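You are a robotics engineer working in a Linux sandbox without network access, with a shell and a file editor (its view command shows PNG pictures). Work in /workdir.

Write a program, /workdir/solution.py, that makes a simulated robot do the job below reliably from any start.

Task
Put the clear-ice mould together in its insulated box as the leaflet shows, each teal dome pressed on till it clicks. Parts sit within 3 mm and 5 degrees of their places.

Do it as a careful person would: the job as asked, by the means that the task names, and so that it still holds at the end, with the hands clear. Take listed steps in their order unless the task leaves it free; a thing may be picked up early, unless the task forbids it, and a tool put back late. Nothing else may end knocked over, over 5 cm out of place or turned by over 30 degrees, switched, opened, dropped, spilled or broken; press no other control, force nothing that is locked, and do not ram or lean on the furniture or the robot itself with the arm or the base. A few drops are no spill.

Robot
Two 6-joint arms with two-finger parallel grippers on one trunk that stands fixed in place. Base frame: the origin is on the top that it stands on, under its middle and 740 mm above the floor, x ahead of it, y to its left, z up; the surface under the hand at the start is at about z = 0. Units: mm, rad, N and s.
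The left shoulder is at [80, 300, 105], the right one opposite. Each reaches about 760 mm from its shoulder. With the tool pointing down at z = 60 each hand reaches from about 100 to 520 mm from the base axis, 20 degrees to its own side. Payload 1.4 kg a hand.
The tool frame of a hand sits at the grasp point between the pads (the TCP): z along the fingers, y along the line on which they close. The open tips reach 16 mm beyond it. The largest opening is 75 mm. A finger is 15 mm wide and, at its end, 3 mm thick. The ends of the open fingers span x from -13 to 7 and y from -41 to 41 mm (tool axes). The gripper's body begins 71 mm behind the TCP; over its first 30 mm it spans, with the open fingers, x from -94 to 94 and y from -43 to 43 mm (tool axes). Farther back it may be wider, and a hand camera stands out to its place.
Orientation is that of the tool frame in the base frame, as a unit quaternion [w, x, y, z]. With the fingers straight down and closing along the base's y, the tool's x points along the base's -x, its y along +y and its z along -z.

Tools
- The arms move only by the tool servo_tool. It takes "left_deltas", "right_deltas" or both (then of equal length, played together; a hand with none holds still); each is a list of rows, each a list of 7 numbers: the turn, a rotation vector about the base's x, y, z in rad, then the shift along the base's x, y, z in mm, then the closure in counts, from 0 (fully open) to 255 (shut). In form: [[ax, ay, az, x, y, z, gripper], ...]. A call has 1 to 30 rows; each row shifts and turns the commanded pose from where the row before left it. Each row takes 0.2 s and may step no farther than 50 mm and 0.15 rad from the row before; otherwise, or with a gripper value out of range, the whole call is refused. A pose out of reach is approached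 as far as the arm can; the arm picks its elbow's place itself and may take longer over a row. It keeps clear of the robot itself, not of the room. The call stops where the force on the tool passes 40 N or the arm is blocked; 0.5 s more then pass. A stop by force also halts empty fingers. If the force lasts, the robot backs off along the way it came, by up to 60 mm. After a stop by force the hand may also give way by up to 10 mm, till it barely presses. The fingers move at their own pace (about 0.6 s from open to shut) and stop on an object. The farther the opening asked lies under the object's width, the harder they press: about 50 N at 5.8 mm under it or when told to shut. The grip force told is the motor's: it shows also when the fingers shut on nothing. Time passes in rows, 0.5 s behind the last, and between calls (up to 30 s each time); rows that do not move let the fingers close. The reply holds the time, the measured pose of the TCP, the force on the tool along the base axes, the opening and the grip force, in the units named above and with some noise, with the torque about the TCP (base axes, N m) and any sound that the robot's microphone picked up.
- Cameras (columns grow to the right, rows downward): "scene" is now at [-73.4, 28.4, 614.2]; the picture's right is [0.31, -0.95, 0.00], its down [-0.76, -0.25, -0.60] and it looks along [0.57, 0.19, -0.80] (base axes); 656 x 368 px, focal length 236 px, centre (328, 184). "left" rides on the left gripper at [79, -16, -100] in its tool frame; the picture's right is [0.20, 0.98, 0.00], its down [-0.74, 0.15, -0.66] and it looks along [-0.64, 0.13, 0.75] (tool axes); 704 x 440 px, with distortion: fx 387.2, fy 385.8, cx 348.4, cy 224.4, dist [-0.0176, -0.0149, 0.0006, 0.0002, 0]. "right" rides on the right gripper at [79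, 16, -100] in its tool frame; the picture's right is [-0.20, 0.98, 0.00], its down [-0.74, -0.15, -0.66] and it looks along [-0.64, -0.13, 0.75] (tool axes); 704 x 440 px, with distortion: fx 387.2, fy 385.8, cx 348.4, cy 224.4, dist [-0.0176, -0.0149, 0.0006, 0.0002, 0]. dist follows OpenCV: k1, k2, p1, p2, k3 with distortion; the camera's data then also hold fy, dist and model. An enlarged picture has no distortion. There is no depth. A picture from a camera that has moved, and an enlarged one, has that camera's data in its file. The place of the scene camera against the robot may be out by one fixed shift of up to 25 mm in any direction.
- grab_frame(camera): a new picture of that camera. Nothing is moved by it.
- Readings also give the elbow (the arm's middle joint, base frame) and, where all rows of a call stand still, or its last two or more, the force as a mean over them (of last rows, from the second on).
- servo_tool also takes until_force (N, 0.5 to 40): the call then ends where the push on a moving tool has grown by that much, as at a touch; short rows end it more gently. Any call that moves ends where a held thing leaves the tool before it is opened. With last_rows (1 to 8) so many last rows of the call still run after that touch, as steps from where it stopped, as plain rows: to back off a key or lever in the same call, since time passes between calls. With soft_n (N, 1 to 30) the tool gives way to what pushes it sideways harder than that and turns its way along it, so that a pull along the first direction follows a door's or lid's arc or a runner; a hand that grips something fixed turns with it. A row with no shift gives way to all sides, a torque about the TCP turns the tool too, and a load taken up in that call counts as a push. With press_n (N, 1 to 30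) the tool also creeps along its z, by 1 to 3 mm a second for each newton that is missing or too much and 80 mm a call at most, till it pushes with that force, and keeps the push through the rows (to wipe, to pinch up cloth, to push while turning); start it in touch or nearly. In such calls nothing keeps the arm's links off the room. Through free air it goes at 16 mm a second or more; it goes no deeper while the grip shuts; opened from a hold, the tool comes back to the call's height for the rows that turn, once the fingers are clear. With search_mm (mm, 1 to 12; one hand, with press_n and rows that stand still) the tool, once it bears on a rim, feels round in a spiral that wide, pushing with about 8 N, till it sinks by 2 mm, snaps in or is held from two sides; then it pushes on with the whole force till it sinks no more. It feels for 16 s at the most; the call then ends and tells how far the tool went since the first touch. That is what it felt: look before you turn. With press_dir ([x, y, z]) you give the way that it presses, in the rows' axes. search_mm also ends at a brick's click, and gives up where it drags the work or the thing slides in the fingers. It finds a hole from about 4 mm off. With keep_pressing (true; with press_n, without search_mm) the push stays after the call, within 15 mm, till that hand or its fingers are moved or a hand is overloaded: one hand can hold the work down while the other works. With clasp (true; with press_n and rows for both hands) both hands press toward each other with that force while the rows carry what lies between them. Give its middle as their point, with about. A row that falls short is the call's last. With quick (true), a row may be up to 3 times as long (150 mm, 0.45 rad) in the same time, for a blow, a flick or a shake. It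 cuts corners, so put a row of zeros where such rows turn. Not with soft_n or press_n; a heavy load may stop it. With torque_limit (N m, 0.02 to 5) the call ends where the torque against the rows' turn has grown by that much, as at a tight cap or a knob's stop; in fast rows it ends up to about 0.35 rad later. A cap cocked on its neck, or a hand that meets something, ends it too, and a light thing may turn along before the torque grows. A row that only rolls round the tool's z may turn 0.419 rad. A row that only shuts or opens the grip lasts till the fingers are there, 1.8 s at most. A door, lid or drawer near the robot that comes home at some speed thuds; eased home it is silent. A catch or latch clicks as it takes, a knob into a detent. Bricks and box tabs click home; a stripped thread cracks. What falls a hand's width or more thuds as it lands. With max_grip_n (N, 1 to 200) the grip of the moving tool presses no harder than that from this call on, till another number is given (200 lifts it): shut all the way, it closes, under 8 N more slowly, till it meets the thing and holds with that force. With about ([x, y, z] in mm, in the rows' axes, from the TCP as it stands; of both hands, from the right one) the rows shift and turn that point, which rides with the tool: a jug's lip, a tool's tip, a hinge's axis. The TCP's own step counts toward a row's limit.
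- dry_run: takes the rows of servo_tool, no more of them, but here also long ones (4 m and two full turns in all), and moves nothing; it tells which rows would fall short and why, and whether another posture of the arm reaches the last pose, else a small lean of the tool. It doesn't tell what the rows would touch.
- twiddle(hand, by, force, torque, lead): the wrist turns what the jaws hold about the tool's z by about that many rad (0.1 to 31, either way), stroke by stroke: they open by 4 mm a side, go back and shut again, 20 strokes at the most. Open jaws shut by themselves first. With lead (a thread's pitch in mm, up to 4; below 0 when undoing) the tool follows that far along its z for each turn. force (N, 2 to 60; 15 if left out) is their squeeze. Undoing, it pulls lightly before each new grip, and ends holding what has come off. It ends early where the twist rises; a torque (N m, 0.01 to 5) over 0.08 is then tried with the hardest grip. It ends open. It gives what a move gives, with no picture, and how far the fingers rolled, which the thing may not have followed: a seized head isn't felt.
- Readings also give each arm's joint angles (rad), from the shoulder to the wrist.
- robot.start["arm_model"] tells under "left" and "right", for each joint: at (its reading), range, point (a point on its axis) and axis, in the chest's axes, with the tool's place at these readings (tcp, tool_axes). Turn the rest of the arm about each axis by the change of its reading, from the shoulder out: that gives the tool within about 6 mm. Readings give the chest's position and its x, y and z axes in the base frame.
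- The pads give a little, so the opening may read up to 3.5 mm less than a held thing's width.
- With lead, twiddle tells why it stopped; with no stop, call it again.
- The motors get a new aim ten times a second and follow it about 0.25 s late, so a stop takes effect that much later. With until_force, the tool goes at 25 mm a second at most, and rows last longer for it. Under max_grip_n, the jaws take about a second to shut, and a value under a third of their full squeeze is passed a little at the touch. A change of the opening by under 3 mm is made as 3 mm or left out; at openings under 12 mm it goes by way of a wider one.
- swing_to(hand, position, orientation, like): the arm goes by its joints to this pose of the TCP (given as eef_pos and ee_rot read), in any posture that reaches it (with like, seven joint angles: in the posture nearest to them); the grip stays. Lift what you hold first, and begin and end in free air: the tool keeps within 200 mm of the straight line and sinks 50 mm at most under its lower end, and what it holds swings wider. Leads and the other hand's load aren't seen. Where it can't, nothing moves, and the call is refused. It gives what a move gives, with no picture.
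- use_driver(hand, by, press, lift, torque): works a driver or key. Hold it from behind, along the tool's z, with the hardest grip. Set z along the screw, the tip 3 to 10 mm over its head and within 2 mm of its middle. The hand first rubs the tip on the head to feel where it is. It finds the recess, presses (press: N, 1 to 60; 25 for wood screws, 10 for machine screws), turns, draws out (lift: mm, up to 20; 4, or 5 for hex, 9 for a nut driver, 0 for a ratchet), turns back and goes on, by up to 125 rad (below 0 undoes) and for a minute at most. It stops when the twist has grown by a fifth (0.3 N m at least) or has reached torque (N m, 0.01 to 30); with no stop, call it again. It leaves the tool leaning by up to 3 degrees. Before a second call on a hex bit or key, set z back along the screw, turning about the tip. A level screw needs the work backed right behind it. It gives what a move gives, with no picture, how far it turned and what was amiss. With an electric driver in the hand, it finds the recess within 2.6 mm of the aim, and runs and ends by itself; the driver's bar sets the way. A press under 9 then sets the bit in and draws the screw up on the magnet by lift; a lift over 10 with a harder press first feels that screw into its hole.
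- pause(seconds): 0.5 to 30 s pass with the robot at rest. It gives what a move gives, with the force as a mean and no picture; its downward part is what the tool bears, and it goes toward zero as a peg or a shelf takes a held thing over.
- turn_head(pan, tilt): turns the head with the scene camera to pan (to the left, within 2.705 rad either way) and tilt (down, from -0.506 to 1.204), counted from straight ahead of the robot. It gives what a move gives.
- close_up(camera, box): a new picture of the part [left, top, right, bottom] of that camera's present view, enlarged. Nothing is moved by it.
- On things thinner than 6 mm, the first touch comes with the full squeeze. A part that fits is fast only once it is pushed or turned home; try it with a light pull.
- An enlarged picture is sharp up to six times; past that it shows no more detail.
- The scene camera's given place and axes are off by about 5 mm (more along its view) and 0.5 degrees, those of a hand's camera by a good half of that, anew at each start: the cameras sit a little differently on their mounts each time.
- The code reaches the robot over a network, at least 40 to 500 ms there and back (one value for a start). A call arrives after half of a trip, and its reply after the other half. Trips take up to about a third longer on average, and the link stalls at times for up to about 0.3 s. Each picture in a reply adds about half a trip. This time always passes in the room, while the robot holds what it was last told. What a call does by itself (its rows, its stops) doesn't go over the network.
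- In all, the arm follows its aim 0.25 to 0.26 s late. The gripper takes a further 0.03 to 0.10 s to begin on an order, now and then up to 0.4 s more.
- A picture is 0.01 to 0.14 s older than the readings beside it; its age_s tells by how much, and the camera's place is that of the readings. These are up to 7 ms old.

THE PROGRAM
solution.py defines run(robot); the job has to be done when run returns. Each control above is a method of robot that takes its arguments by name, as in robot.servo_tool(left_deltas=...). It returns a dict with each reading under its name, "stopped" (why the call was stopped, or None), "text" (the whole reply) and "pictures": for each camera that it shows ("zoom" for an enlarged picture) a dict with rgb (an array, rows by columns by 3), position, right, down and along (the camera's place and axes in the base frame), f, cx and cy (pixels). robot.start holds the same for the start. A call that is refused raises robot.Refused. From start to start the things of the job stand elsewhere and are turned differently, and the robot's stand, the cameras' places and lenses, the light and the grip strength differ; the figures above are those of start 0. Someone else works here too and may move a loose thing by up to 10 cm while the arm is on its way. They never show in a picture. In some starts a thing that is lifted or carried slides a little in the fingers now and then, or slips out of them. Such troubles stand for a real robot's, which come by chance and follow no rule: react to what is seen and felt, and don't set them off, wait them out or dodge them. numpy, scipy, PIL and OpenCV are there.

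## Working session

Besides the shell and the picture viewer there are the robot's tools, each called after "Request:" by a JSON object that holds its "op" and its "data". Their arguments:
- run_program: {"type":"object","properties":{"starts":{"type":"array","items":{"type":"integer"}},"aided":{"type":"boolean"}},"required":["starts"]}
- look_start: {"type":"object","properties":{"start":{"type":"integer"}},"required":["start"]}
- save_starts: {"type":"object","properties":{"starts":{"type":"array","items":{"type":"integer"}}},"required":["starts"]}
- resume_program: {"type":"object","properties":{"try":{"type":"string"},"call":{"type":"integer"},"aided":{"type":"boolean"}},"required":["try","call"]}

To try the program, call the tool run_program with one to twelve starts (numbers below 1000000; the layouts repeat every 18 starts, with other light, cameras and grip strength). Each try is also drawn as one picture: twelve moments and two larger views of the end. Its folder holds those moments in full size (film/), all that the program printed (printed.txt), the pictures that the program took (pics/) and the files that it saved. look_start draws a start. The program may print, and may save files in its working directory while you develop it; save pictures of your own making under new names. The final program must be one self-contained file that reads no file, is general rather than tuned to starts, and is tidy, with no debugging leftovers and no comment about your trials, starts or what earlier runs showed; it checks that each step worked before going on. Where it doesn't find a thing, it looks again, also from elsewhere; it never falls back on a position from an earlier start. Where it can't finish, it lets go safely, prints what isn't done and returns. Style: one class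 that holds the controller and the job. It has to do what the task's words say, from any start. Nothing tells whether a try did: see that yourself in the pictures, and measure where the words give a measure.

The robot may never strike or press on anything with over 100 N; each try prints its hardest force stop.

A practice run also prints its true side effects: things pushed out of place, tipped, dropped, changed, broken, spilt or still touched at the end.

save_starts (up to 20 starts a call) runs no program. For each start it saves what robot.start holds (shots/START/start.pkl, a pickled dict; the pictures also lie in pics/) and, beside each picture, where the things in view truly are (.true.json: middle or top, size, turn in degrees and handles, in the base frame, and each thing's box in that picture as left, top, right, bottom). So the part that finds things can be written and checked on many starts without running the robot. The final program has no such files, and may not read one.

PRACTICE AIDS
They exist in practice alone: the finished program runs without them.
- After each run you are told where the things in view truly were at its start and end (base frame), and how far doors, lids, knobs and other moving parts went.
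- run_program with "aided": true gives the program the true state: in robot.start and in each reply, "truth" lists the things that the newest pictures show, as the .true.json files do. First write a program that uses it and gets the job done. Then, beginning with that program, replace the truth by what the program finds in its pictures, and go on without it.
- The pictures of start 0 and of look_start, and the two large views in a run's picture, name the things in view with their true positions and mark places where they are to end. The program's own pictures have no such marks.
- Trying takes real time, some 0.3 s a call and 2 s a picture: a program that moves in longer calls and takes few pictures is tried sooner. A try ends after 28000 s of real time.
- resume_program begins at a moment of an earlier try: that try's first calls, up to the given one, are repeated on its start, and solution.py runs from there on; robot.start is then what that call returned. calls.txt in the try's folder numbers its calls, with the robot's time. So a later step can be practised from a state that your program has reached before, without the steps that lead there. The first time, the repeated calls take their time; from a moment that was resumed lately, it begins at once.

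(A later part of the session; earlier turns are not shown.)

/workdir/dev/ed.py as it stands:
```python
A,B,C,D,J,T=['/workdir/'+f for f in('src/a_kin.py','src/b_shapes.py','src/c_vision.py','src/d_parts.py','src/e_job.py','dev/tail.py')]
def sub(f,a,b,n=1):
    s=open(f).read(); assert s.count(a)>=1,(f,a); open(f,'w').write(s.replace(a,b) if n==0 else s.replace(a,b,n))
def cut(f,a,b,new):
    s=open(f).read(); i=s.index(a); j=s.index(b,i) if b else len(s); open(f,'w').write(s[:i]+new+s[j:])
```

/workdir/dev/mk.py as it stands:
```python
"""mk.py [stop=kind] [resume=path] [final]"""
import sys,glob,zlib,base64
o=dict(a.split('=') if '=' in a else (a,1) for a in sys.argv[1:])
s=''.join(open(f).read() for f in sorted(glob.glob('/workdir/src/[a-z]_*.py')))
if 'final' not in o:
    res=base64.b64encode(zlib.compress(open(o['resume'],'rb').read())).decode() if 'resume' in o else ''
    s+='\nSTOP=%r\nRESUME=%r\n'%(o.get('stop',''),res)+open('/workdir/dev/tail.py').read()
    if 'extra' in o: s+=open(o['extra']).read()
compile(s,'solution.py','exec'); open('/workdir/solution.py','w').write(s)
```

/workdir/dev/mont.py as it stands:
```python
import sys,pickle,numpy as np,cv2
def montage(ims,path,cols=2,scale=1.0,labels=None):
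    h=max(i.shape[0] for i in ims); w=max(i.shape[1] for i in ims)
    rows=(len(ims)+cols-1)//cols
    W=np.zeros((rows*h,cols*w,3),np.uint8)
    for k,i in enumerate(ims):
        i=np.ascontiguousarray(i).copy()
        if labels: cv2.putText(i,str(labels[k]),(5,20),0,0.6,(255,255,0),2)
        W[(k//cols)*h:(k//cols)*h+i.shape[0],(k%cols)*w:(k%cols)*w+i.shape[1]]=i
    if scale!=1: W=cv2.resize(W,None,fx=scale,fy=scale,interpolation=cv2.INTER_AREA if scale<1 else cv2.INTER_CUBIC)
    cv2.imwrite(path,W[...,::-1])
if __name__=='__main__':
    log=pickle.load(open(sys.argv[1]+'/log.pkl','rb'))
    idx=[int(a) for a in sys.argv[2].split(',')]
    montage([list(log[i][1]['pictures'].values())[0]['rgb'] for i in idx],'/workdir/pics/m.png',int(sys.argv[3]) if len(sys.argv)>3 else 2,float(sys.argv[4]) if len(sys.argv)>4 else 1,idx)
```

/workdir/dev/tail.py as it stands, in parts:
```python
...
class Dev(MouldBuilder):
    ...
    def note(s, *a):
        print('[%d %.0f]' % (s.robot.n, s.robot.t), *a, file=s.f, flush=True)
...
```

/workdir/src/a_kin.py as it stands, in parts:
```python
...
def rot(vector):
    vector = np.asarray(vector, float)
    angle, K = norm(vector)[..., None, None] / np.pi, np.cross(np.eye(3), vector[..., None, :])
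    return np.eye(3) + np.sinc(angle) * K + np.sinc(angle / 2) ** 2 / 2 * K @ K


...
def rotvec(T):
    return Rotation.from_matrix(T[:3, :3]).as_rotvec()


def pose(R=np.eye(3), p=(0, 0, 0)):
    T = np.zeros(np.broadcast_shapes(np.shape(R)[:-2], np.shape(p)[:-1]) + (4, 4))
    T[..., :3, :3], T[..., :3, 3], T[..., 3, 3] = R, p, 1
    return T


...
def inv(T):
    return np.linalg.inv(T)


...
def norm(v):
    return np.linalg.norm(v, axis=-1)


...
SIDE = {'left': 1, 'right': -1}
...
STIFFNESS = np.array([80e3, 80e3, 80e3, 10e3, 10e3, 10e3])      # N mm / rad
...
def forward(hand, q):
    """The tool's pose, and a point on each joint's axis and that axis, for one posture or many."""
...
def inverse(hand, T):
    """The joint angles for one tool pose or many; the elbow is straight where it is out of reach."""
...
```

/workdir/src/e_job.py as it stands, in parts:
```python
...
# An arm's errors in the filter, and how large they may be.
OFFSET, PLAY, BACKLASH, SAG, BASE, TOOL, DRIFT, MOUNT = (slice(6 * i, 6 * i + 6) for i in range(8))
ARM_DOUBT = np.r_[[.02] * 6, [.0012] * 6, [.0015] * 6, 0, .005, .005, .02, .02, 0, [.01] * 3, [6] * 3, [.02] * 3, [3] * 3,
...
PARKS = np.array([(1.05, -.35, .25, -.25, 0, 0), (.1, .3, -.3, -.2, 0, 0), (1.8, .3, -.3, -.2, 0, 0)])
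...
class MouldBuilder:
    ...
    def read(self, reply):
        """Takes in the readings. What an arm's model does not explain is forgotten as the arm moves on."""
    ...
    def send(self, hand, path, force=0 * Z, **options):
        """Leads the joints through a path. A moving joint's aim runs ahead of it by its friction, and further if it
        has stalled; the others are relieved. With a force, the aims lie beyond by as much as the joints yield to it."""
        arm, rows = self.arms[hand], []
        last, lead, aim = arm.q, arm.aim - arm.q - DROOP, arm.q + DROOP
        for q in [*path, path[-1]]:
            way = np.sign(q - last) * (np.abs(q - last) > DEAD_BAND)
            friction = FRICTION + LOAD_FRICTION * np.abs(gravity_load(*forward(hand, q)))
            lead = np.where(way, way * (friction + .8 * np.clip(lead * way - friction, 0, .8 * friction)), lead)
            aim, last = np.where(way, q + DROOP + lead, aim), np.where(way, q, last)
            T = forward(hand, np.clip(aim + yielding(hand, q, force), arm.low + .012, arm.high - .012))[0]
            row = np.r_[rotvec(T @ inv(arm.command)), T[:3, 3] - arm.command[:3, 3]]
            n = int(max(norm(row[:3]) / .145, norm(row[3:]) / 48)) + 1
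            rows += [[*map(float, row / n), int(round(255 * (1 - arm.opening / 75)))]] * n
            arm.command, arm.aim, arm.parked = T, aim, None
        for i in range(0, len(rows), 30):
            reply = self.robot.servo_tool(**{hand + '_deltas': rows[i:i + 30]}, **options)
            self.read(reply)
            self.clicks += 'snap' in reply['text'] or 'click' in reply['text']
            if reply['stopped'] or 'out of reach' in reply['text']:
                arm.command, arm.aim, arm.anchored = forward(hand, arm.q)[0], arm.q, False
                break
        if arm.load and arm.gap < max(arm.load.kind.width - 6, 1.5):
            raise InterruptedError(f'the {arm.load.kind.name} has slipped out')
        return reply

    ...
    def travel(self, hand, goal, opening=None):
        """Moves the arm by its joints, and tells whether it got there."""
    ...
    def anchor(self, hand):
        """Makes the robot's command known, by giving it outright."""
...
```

```bash
cd /workdir/dev; cat > q2.py <<'E'
from lib import *
np.set_printoptions(precision=2,suppress=True,linewidth=200)
rows=[]
for d in sorted(glob.glob('/workdir/runs/013_*')):
    for m in pickle.load(open(d+'/moves.pkl','rb')):
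        if m['force'] is not None or m['n']>700: continue
        dq=m['q']-m['q0']; p=np.r_[[m['q0']],m['path']]; last=p[-1]-p[max(-len(p),-4)]
        if abs(m['F'][2])>4: continue
        rows.append((d[-2:].strip('t'),m['n'],m['hand'],m['q'],(m['cmd']-m['q'])*1e3,dq,last,len(m['path']),m['F']))
pickle.dump(rows,open('q2.pkl','wb'))
for j in (1,2,3):
  for lo,hi in ((-1.3,-.9),(-.9,-.7),(-.7,-.5),(-.5,-.3),(-.3,0),(0,.5),(.5,1.5)):
    s=''
    for w in (1,-1):
        v=np.array([r[4][j] for r in rows if lo<r[3][2]<hi and w*r[5][j]>.02 and w*r[6][j]>.01])
        s+=' | n%4d '%len(v)+(str(np.percentile(v,[2,10,50,90,98]).round().astype(int)) if len(v) else '')
    print('j',j+1,'j3 in',lo,hi,s)
E
python3 q2.py
```

```text
j 2 j3 in -1.3 -0.9  | n  37 [-13   0  22  39  58] | n   3 [-47 -44 -28 -23 -22]
j 2 j3 in -0.9 -0.7  | n  77 [ 6 14 23 32 48] | n  34 [-41 -35 -29 -18  -9]
j 2 j3 in -0.7 -0.5  | n 159 [ 8 14 21 29 35] | n  36 [-38 -35 -26 -18 -14]
j 2 j3 in -0.5 -0.3  | n 114 [10 14 20 26 30] | n  15 [-35 -33 -26 -18 -17]
j 2 j3 in -0.3 0  | n 151 [10 12 18 23 28] | n  38 [-34 -33 -25 -18 -15]
j 2 j3 in 0 0.5  | n 139 [ 8 11 17 22 27] | n 184 [-28 -24 -14  -6  -1]
j 2 j3 in 0.5 1.5  | n 105 [ 4  6 12 17 33] | n  81 [-25 -19 -13  -7  -3]
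j 3 j3 in -1.3 -0.9  | n   0  | n  42 [-91 -71 -22  12  35]
j 3 j3 in -0.9 -0.7  | n  33 [-20  -3  11  22  27] | n  86 [-50 -37 -25  -7   5]
j 3 j3 in -0.7 -0.5  | n  69 [-15  -2  14  25  29] | n 112 [-44 -33 -19  -6  -1]
j 3 j3 in -0.5 -0.3  | n  71 [-2  3 12 22 28] | n  93 [-41 -30 -20  -8  -3]
j 3 j3 in -0.3 0  | n  99 [-2  4 12 21 27] | n 132 [-35 -29 -19 -11  -8]
j 3 j3 in 0 0.5  | n 285 [ 1  5 12 18 22] | n 157 [-30 -26 -19 -13  -9]
j 3 j3 in 0.5 1.5  | n 161 [ 3  6 11 16 20] | n  94 [-27 -25 -19 -14 -10]
j 4 j3 in -1.3 -0.9  | n  47 [-23   2  21  59  77] | n   0 
j 4 j3 in -0.9 -0.7  | n  88 [-1  4 17 28 38] | n  42 [-32 -25 -16   5  15]
j 4 j3 in -0.7 -0.5  | n 113 [ 1  6 16 33 43] | n  80 [-31 -26 -17   0   7]
j 4 j3 in -0.5 -0.3  | n  73 [ 0  3 16 24 34] | n  77 [-28 -23 -14  -5   1]
j 4 j3 in -0.3 0  | n 101 [ 3  6 16 25 33] | n 107 [-26 -22 -14  -2  11]
j 4 j3 in 0 0.5  | n 172 [ 3  6 13 22 26] | n 182 [-26 -22 -15  -8  -5]
j 4 j3 in 0.5 1.5  | n  96 [ 5  7 13 21 25] | n 138 [-26 -21 -14  -8  -4]
```

```bash
cd /workdir/dev; cat > q3.py <<'E'
from lib import *
rows=pickle.load(open('q2.pkl','rb'))
for run in ('7','13','11','2'):
  for hand in SIDE:
    s=''
    for r in rows:
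        if r[0]!=run or r[2]!=hand or r[3][2]>-.45 or r[1]>480: continue
        w=np.sign(r[5][2])
        if abs(r[5][2])<.02 or w*r[6][2]<.01: continue
        res=r[4][2]+3.5-w*15.5; bend=r[3][2]+1.33
        s+=' %d%s:%.1f'%(r[1],'+-'[int(w<0)],res*1e-3*264*252*np.sin(bend)/np.sqrt(264**2+252**2+2*264*252*np.cos(bend)))
    print(run,hand,s)
E
python3 q3.py; sed -n 1,12p ../runs/013_start7/calls.txt | cut -c1-400
```

```text
7 left  122-:1.1 281-:-2.7 291-:-1.7 308+:-3.5 312+:-2.6 315-:-1.9 316-:-2.0 349+:1.0 363-:-0.8 364-:-0.8 365-:0.1 367+:0.5 369+:1.1 373-:-1.3 374-:0.4 387+:-1.8 389+:1.1 394-:0.2 395-:0.4 410+:-0.5 413-:1.7 414-:-0.6 417+:0.3 419+:0.1 421-:0.3 422-:0.3 449+:0.2 451+:1.0 453-:0.9 454-:0.1
7 right  7-:0.7 9+:0.6
13 left  44+:-0.7 73+:0.2 75-:0.1 76-:0.8 110-:-0.8 143-:-0.4 213-:0.4 291-:0.0
13 right  7-:1.9 9+:0.1 234-:-0.3 235-:0.3 250+:-1.2 266-:0.1 267-:0.4 305+:-0.7 331-:-0.1 332-:-1.8 336+:0.9 339+:0.1 344-:-1.0 345-:-0.6 346+:0.4 348+:-0.1 362-:-0.9 363-:-1.1 395-:0.3 396-:-0.1 397+:0.0 399+:0.1 402+:0.2 406-:-0.6 407-:0.3
11 left  45+:0.9 51+:-0.1 53-:0.1 54-:0.6 110-:0.4 145-:-1.9 211-:0.1
11 right  233+:0.4 245-:0.1 246-:-0.4 260+:1.2 266-:-0.1 267-:0.0 319-:1.2 320-:0.6 332-:0.1 334+:1.2 347-:1.5 358-:0.0 360+:-0.6 364-:0.0 368-:-0.3 397-:-1.3 398-:-0.4 401+:0.3 403+:0.5 405+:1.4 408-:-0.1 409-:-0.9 410+:-0.3 412+:1.0 423-:-0.6 424-:-1.5 428+:0.4 431+:0.8 433-:0.3 434-:0.4 435+:0.2 437+:1.0 457-:-0.8 458-:-1.1 462+:1.2 464+:0.9 470-:-0.7 471-:-0.5
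2 left  63-:-0.6 102-:-0.2 207-:-1.3 383-:1.5 400-:-0.6
2 right  7-:0.6 9-:0.4 222+:0.8 227-:0.1 228-:0.2 245+:0.4 252-:-0.8 253-:-0.6 297-:-2.5 308+:-0.7 321-:-1.1 322-:-1.6 351-:-2.1 352-:-2.4 414-:-0.1 416+:0.5 428-:1.0 429-:-1.3 444+:-1.9 458-:-0.4 459-:-0.5
1 1.2 s swing_to
2 4.8 s servo_tool
3 5.8 s swing_to
4 9.3 s servo_tool
5 9.5 s grab_frame
6 10.2 s close_up
7 17.9 s servo_tool
8 18.2 s grab_frame
9 21.2 s servo_tool
10 21.4 s grab_frame
11 27.1 s servo_tool
12 32.4 s servo_tool
```

```bash
cd /workdir; ls runs/013_start7 | grep -v '^[ops][0-9]' | head -20; cat > dev/x_round.py <<'E'

def run(robot):
    j = Dev(robot); h='left'; a=j.arms[h]; log=[]
    np.set_printoptions(precision=1)
    def rec(tag,r):
        q=a.q; T,pts,ax=forward(h,q); F=np.array(r[h+'_contact_force']); M=np.array(r[h+'_torque'])*1e3
        tau=np.cross(ax,T[:3,3]-pts)@F+ax@M
        j.note(tag,'cmd-q',np.round((inverse(h,a.command)-q)*1e3).astype(int),'tau/K',np.round(-tau/STIFFNESS*1e3).astype(int),'q',np.round(q*1e3).astype(int))
    j.travel(h,np.array([0,.2,-.2,-.3,0,0]))
    for tag,row in (('rot.0004',[0,0,.0004,0,0,0,0]),('rot-.004',[0,0,-.004,0,0,0,0]),('mm.04',[0,0,0,0,.04,0,0]),('mm-.4',[0,0,0,0,-.4,0,0])):
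        for _ in range(6 if '-' not in tag else 1):
            r=j.robot.servo_tool(left_deltas=[row]*(30 if '-' not in tag else 18)); j.read(r)
        rec(tag,r)
    q0=np.array([-.3,.55,-.85,-.2,.3,.5])
    for cyc in range(10):
        j.travel(h,PARKS[0]); j.travel(h,q0)
        for w in (1,-1,1,-1):
            r=j.send(h,q0+np.linspace(0,w,5)[1:,None]*np.array([.03,.04,.08,.06,.05,.05])); rec('R%d %+d'%(cyc,w),r)
        if cyc==6: a.anchored=False; j.anchor(h); j.note('R anchor')
E
python3 dev/mk.py extra=dev/x_round.py
```

```text
calls.txt
film
film.png
log.txt
moves.pkl
pics
printed.txt
solution.py
state_124.pkl
state_152.pkl
state_183.pkl
state_193.pkl
state_233.pkl
state_262.pkl
state_283.pkl
state_305.pkl
state_364.pkl
state_384.pkl
state_414.pkl
state_446.pkl
```

Request:
{"op": "run_program", "data": {"starts": [7]}}

```text
start 7: the program ran to its end; ended at 269 s after 77 calls; force stops 0; side effects: none; picture: runs/014_start7/film.png
truly, at the start (base frame, mm): long baffle middle [260.0, 432.0, 34.0], turned -179.0 degrees; short baffle middle [196.0, 359.0, 34.0], turned -179.0 degrees; long baffle middle [261.0, 396.0, 34.0], turned -179.0 degrees; short baffle middle [328.0, 362.0, 34.0], turned -179.0 degrees; mould deck middle [201.0, 122.0, 13.0], turned 107.0 degrees; lower ball mould middle [277.0, -52.0, 16.0], turned 85.0 degrees; overflow vent middle [129.0, -183.0, 13.0], turned -44.0 degrees; lower ball mould middle [356.0, -51.0, 16.0], turned 93.0 degrees; overflow vent middle [237.0, -231.0, 13.0], turned 21.0 degrees; lower ball mould middle [455.0, -54.0, 16.0], turned 93.0 degrees; overflow vent middle [96.0, -45.0, 13.0], turned -179.0 degrees; upper ball mould middle [278.0, -142.0, 18.0], turned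 84.0 degrees; upper ball mould middle [400.0, -133.0, 18.0], turned 90.0 degrees; upper ball mould middle [528.0, -186.0, 18.0], turned 59.0 degrees; button plate middle [390.0, -265.0, 17.0], turned 0.0 degrees; plate rest middle [390.0, -265.0, 7.0], turned 0.0 degrees
truly, at the end (base frame, mm): long baffle middle [260.0, 432.0, 34.0], turned -179.0 degrees; long baffle middle [261.0, 396.0, 34.0], turned -179.0 degrees; short baffle middle [328.0, 362.0, 34.0], turned -179.0 degrees; mould deck middle [201.0, 122.0, 13.0], turned 107.0 degrees; lower ball mould middle [277.0, -52.0, 16.0], turned 85.0 degrees; overflow vent middle [129.0, -183.0, 13.0], turned -44.0 degrees; lower ball mould middle [356.0, -51.0, 16.0], turned 93.0 degrees; overflow vent middle [237.0, -231.0, 13.0], turned 21.0 degrees; lower ball mould middle [455.0, -54.0, 16.0], turned 93.0 degrees; overflow vent middle [96.0, -45.0, 13.0], turned -179.0 degrees; upper ball mould middle [278.0, -142.0, 18.0], turned 84.0 degrees; upper ball mould middle [400.0, -133.0, 18.0], turned 90.0 degrees; upper ball mould middle [528.0, -186.0, 18.0], turned 59.0 degrees; button plate middle [390.0, -265.0, 17.0], turned 0.0 degrees; plate rest middle [390.0, -265.0, 7.0], turned 0.0 degrees; valve spool middle [264.0, -305.0, 22.0], turned 90.0 degrees
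```

```bash
cd /workdir; grep -v " move " runs/014_start7/log.txt | sed 's/ \+/ /g; s/\[ /[/g' | cut -c1-130
```

```text
[8 44] rot.0004 cmd-q [4 -14 4 -8 -13 -53] tau/K [2 0 -2 -22 5 -2] q [0 192 -194 -304 22 44]
[9 48] rot-.004 cmd-q [2 -14 3 -7 -7 -4] tau/K [4 6 9 34 11 2] q [1 192 -193 -305 16 -5]
[15 88] mm.04 cmd-q [0 -9 -3 -5 -5 -1] tau/K [-4 4 5 15 -14 1] q [4 187 -187 -307 15 -7]
[16 93] mm-.4 cmd-q [11 -10 -2 -5 -5 -4] tau/K [-2 0 3 23 -8 6] q [-7 188 -188 -307 14 -5]
[19 103] R0 +1 cmd-q [25 -3 50 -9 10 7] tau/K [-2 4 3 15 -3 -3] q [-288 611 -805 -119 351 552]
[20 105] R0 -1 cmd-q [10 -50 43 -43 -19 -13] tau/K [-1 -8 -5 -10 -2 -4] q [-345 536 -990 -229 258 454]
[21 107] R0 +1 cmd-q [25 18 13 10 12 2] tau/K [1 5 3 3 3 1] q [-288 590 -768 -138 349 557]
[22 109] R0 -1 cmd-q [7 -44 39 -29 -14 -16] tau/K [3 -1 5 63 7 -9] q [-342 530 -986 -243 253 457]
[25 120] R1 +1 cmd-q [20 6 29 -2 16 7] tau/K [1 -5 -5 -25 10 -3] q [-283 602 -784 -126 345 552]
[26 122] R1 -1 cmd-q [8 -37 12 -30 -17 -15] tau/K [3 -8 -7 -34 13 -3] q [-344 524 -959 -242 256 456]
[27 124] R1 +1 cmd-q [20 6 29 1 16 4] tau/K [1 5 3 3 -2 4] q [-283 602 -787 -129 345 555]
[28 127] R1 -1 cmd-q [7 -49 32 -38 -14 -13] tau/K [-4 -11 -9 -33 -9 1] q [-343 535 -979 -234 253 454]
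[31 138] R2 +1 cmd-q [20 13 20 10 17 6] tau/K [2 4 2 -1 6 -2] q [-284 595 -775 -138 345 553]
[32 140] R2 -1 cmd-q [12 -46 30 -33 -16 -16] tau/K [0 0 2 28 -4 0] q [-347 533 -977 -239 255 457]
[33 142] R2 +1 cmd-q [25 6 30 -4 14 2] tau/K [4 -2 -5 -38 15 5] q [-287 602 -784 -124 347 557]
[34 144] R2 -1 cmd-q [8 -33 15 -26 -14 -16] tau/K [2 -6 -2 14 4 -4] q [-343 520 -962 -246 253 457]
[37 156] R3 +1 cmd-q [26 9 27 2 11 2] tau/K [1 4 3 12 2 -3] q [-290 600 -786 -128 351 557]
[38 158] R3 -1 cmd-q [10 -34 12 -27 -16 -16] tau/K [4 -7 0 40 12 -5] q [-345 520 -959 -245 255 457]
[39 160] R3 +1 cmd-q [17 20 7 15 17 6] tau/K [4 0 -3 -34 16 3] q [-280 589 -766 -143 344 553]
[40 162] R3 -1 cmd-q [12 -29 -8 -18 -21 -15] tau/K [-1 -8 -4 1 -1 -3] q [-348 515 -939 -254 260 456]
[43 173] R4 +1 cmd-q [21 9 24 3 16 0] tau/K [6 2 2 14 17 -6] q [-285 599 -778 -131 345 559]
[44 176] R4 -1 cmd-q [13 -35 15 -26 -16 -16] tau/K [-4 3 8 73 -15 -6] q [-349 522 -962 -246 255 457]
[45 178] R4 +1 cmd-q [21 2 39 -4 12 4] tau/K [2 4 1 -13 8 0] q [-283 607 -796 -124 349 555]
[46 180] R4 -1 cmd-q [11 -37 8 -27 -19 -16] tau/K [-3 -1 1 14 -7 -2] q [-346 524 -955 -245 258 457]
[49 191] R5 +1 cmd-q [21 6 34 -4 11 2] tau/K [0 5 3 -2 -3 2] q [-285 602 -793 -124 351 557]
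[50 193] R5 -1 cmd-q [10 -36 15 -33 -16 -18] tau/K [-5 -4 -4 -28 -14 6] q [-345 522 -962 -239 255 459]
[51 195] R5 +1 cmd-q [22 16 19 7 14 6] tau/K [-2 3 1 -8 -6 3] q [-285 592 -777 -135 347 553]
[52 197] R5 -1 cmd-q [10 -38 16 -28 -16 -15] tau/K [-5 -4 0 20 -14 -1] q [-345 524 -963 -244 255 456]
[55 209] R6 +1 cmd-q [21 15 14 9 17 4] tau/K [-1 4 4 17 -6 2] q [-284 593 -770 -137 344 555]
[56 211] R6 -1 cmd-q [10 -29 -6 -21 -19 -13] tau/K [-3 -2 -1 -2 -10 -2] q [-346 516 -941 -251 258 454]
[57 213] R6 +1 cmd-q [20 9 21 1 17 7] tau/K [1 4 1 -13 4 -1] q [-283 599 -780 -129 344 552]
[58 215] R6 -1 cmd-q [7 -44 32 -38 -12 -13] tau/K [-6 -6 -5 -18 -19 -1] q [-342 530 -979 -234 251 454]
[59 216] R anchor
[62 227] R7 +1 cmd-q [6 20 13 10 17 13] tau/K [3 3 3 14 11 -4] q [-271 589 -772 -138 344 546]
[63 229] R7 -1 cmd-q [-5 -51 42 -49 -9 -11] tau/K [-2 -6 -3 1 -2 1] q [-330 538 -989 -223 248 452]
[64 231] R7 +1 cmd-q [8 25 -1 19 16 11] tau/K [4 0 -1 -8 12 -3] q [-272 583 -754 -147 345 548]
[65 234] R7 -1 cmd-q [-4 -13 -22 -8 -12 -11] tau/K [-2 2 3 20 -6 -5] q [-331 499 -925 -264 251 452]
[68 245] R8 +1 cmd-q [10 27 -14 24 12 11] tau/K [4 -1 1 20 13 -5] q [-275 581 -745 -152 349 548]
[69 247] R8 -1 cmd-q [-3 -5 -46 0 -12 -13] tau/K [1 -2 -2 -10 4 -2] q [-333 492 -901 -272 251 454]
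[70 249] R8 +1 cmd-q [9 25 -10 24 12 11] tau/K [2 5 4 11 3 -3] q [-274 583 -749 -152 349 548]
[71 251] R8 -1 cmd-q [-4 -10 -34 -6 -10 -13] tau/K [2 -5 1 34 3 -8] q [-332 497 -913 -266 249 454]
[74 262] R9 +1 cmd-q [8 17 9 15 15 6] tau/K [1 4 1 -6 3 2] q [-272 592 -768 -143 347 553]
[75 264] R9 -1 cmd-q [-4 -18 -39 -6 -12 -15] tau/K [1 -6 -2 5 7 -4] q [-331 505 -908 -266 251 456]
[76 267] R9 +1 cmd-q [9 26 -14 28 14 7] tau/K [-4 6 6 31 -15 0] q [-274 582 -745 -156 347 552]
[77 269] R9 -1 cmd-q [-5 -27 -13 -19 -9 -9] tau/K [-2 -5 -2 0 -5 -3] q [-331 513 -934 -253 248 450]
```

```bash
cd /workdir; cp -r src src_v2; cd dev; python3 - <<'E'
from ed import *
sub(J,"""            row = np.r_[rotvec(T @ inv(arm.command)), T[:3, 3] - arm.command[:3, 3]]
            n = int(max(norm(row[:3]) / .145, norm(row[3:]) / 48)) + 1
            rows += [[*map(float, row / n), int(round(255 * (1 - arm.opening / 75)))]] * n
            arm.command, arm.aim, arm.parked = T, aim, None
""","""            turn, step = rotvec(T @ inv(arm.command)), T[:3, 3] - arm.command[:3, 3]
            n = int(max(norm(turn) / .145, norm(step) / 48)) + 1
            turn, step = np.round(turn / n, 4), np.round(step / n, 1)       # as finely as the robot takes them
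            rows += [[*turn.tolist(), *step.tolist(), int(round(255 * (1 - arm.opening / 75)))]] * n
            arm.command, arm.aim, arm.parked = pose(rot(n * turn) @ arm.command[:3, :3], arm.command[:3, 3] + n * step), aim, None
""")
s=open('x_round.py').read()
i=s.index("    j.travel(h,np.array([0,.2"); k=s.index("    q0=np")
s=s[:i]+s[k:]
s=s.replace("rec('R%d %+d'%(cyc,w),r)","rec('R%d %+d'%(cyc,w),r)\n        r=j.robot.servo_tool(left_deltas=[[0]*7]*8); j.read(r); rec('   wait',r)").replace('range(10)','range(8)').replace('cyc==6','cyc==5')
open('x_round.py','w').write(s)
E
cd ..; python3 dev/mk.py extra=dev/x_round.py
```

```text
(no output)
```

Request:
{"op": "run_program", "data": {"starts": [7]}}

```text
start 7: the program ran to its end; ended at 160 s after 58 calls; force stops 0; side effects: none; picture: runs/015_start7/film.png
truly, at the start (base frame, mm): long baffle middle [260.0, 432.0, 34.0], turned -179.0 degrees; short baffle middle [196.0, 359.0, 34.0], turned -179.0 degrees; long baffle middle [261.0, 396.0, 34.0], turned -179.0 degrees; short baffle middle [328.0, 362.0, 34.0], turned -179.0 degrees; mould deck middle [201.0, 122.0, 13.0], turned 107.0 degrees; lower ball mould middle [277.0, -52.0, 16.0], turned 85.0 degrees; overflow vent middle [129.0, -183.0, 13.0], turned -44.0 degrees; lower ball mould middle [356.0, -51.0, 16.0], turned 93.0 degrees; overflow vent middle [237.0, -231.0, 13.0], turned 21.0 degrees; lower ball mould middle [455.0, -54.0, 16.0], turned 93.0 degrees; overflow vent middle [96.0, -45.0, 13.0], turned -179.0 degrees; upper ball mould middle [278.0, -142.0, 18.0], turned 84.0 degrees; upper ball mould middle [400.0, -133.0, 18.0], turned 90.0 degrees; upper ball mould middle [528.0, -186.0, 18.0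], turned 59.0 degrees; button plate middle [390.0, -265.0, 17.0], turned 0.0 degrees; plate rest middle [390.0, -265.0, 7.0], turned 0.0 degrees
truly, at the end (base frame, mm): long baffle middle [260.0, 432.0, 34.0], turned -179.0 degrees; long baffle middle [261.0, 396.0, 34.0], turned -179.0 degrees; short baffle middle [328.0, 362.0, 34.0], turned -179.0 degrees; mould deck middle [201.0, 122.0, 13.0], turned 107.0 degrees; lower ball mould middle [277.0, -52.0, 16.0], turned 85.0 degrees; overflow vent middle [129.0, -183.0, 13.0], turned -44.0 degrees; lower ball mould middle [356.0, -51.0, 16.0], turned 93.0 degrees; overflow vent middle [237.0, -231.0, 13.0], turned 21.0 degrees; lower ball mould middle [455.0, -54.0, 16.0], turned 93.0 degrees; overflow vent middle [96.0, -45.0, 13.0], turned -179.0 degrees; upper ball mould middle [278.0, -142.0, 18.0], turned 84.0 degrees; upper ball mould middle [400.0, -133.0, 18.0], turned 90.0 degrees; upper ball mould middle [528.0, -186.0, 18.0], turned 59.0 degrees; button plate middle [390.0, -265.0, 17.0], turned 0.0 degrees; plate rest middle [390.0, -265.0, 7.0], turned 0.0 degrees; valve spool middle [264.0, -305.0, 22.0], turned 90.0 degrees
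```

```bash
cd /workdir; grep -v " move " runs/015_start7/log.txt | sed 's/ \+/ /g; s/\[ /[/g; s/tau.*\] q/q/' | cut -c1-130
```

```text
[4 11] R0 +1 cmd-q [6 23 -1 17 14 11] q [-270 586 -759 -144 347 548]
[5 13] R0 -1 cmd-q [-4 -21 -16 -15 -12 -8] q [-332 507 -930 -258 251 449]
[6 15] R0 +1 cmd-q [8 27 -4 22 12 4] q [-273 581 -756 -150 349 555]
[7 18] R0 -1 cmd-q [-6 -27 4 -25 -13 -6] q [-329 513 -950 -248 251 447]
[8 20] wait cmd-q [-6 -27 4 -25 -12 -4] q [-329 513 -950 -248 251 445]
[11 31] R1 +1 cmd-q [6 15 6 7 16 6] q [-271 593 -765 -135 345 553]
[12 33] R1 -1 cmd-q [-4 -32 18 -27 -13 -11] q [-331 518 -964 -246 252 452]
[13 35] R1 +1 cmd-q [5 6 32 1 17 9] q [-269 602 -789 -129 344 550]
[14 37] R1 -1 cmd-q [-5 -23 -19 -15 -14 -11] q [-330 509 -927 -258 253 452]
[15 40] wait cmd-q [-5 -22 -12 -14 -7 -8] q [-330 508 -934 -259 246 449]
[18 51] R2 +1 cmd-q [6 20 4 17 17 11] q [-271 588 -763 -145 345 548]
[19 53] R2 -1 cmd-q [-4 -29 9 -27 -13 -8] q [-331 515 -955 -246 252 449]
[20 55] R2 +1 cmd-q [4 20 9 16 17 13] q [-268 588 -768 -143 344 546]
[21 57] R2 -1 cmd-q [-5 -8 -33 -9 -11 -8] q [-331 494 -913 -264 250 449]
[22 60] wait cmd-q [-4 -8 -33 -8 -11 -6] q [-331 494 -913 -264 250 447]
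[25 70] R3 +1 cmd-q [7 20 9 15 14 11] q [-271 588 -768 -143 347 548]
[26 73] R3 -1 cmd-q [-9 -22 -19 -17 -7 -9] q [-326 508 -927 -255 246 450]
[27 75] R3 +1 cmd-q [3 21 10 17 17 14] q [-268 588 -770 -144 344 545]
[28 77] R3 -1 cmd-q [-7 -33 18 -26 -5 -4] q [-328 519 -964 -246 244 445]
[29 79] wait cmd-q [-7 -31 16 -23 -5 -4] q [-328 517 -962 -250 244 445]
[32 90] R4 +1 cmd-q [7 13 14 10 17 7] q [-271 595 -773 -138 345 552]
[33 92] R4 -1 cmd-q [-6 -19 -7 -16 -7 -11] q [-330 505 -939 -256 246 452]
[34 95] R4 +1 cmd-q [6 26 -5 21 15 14] q [-270 582 -754 -149 346 545]
[35 97] R4 -1 cmd-q [-7 -19 -20 -16 -10 -8] q [-328 505 -926 -256 249 449]
[36 99] wait cmd-q [-7 -18 -19 -16 -10 -8] q [-328 504 -927 -257 249 449]
[39 110] R5 +1 cmd-q [4 23 8 16 19 11] q [-269 588 -768 -142 344 550]
[40 112] R5 -1 cmd-q [-6 -30 12 -25 -9 -13] q [-330 516 -957 -248 248 454]
[41 114] R5 +1 cmd-q [4 25 3 19 17 14] q [-268 584 -763 -147 344 545]
[42 116] R5 -1 cmd-q [-8 -36 8 -29 -7 -9] q [-328 522 -954 -244 246 450]
[43 119] wait cmd-q [-7 -35 9 -29 -5 -9] q [-328 521 -955 -244 244 450]
[44 120] R anchor
[47 131] R6 +1 cmd-q [10 16 20 8 12 12] q [-274 592 -780 -136 351 548]
[48 133] R6 -1 cmd-q [-8 -33 11 -29 -7 -8] q [-327 519 -958 -243 246 449]
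[49 135] R6 +1 cmd-q [6 18 14 11 14 11] q [-271 591 -773 -139 347 548]
[50 137] R6 -1 cmd-q [-6 -39 35 -35 -9 -9] q [-330 525 -982 -237 248 450]
[51 139] wait cmd-q [-6 -35 32 -27 -7 -8] q [-329 521 -979 -245 246 449]
[54 151] R7 +1 cmd-q [7 15 16 10 14 11] q [-271 593 -775 -138 347 548]
[55 153] R7 -1 cmd-q [-6 -35 13 -34 -10 -9] q [-329 522 -960 -238 249 450]
[56 155] R7 +1 cmd-q [10 12 17 10 12 6] q [-274 596 -775 -138 349 553]
[57 157] R7 -1 cmd-q [-6 -12 -29 -7 -14 -11] q [-330 498 -918 -265 253 452]
[58 159] wait cmd-q [-5 -12 -28 -7 -14 -9] q [-330 499 -920 -265 253 450]
```

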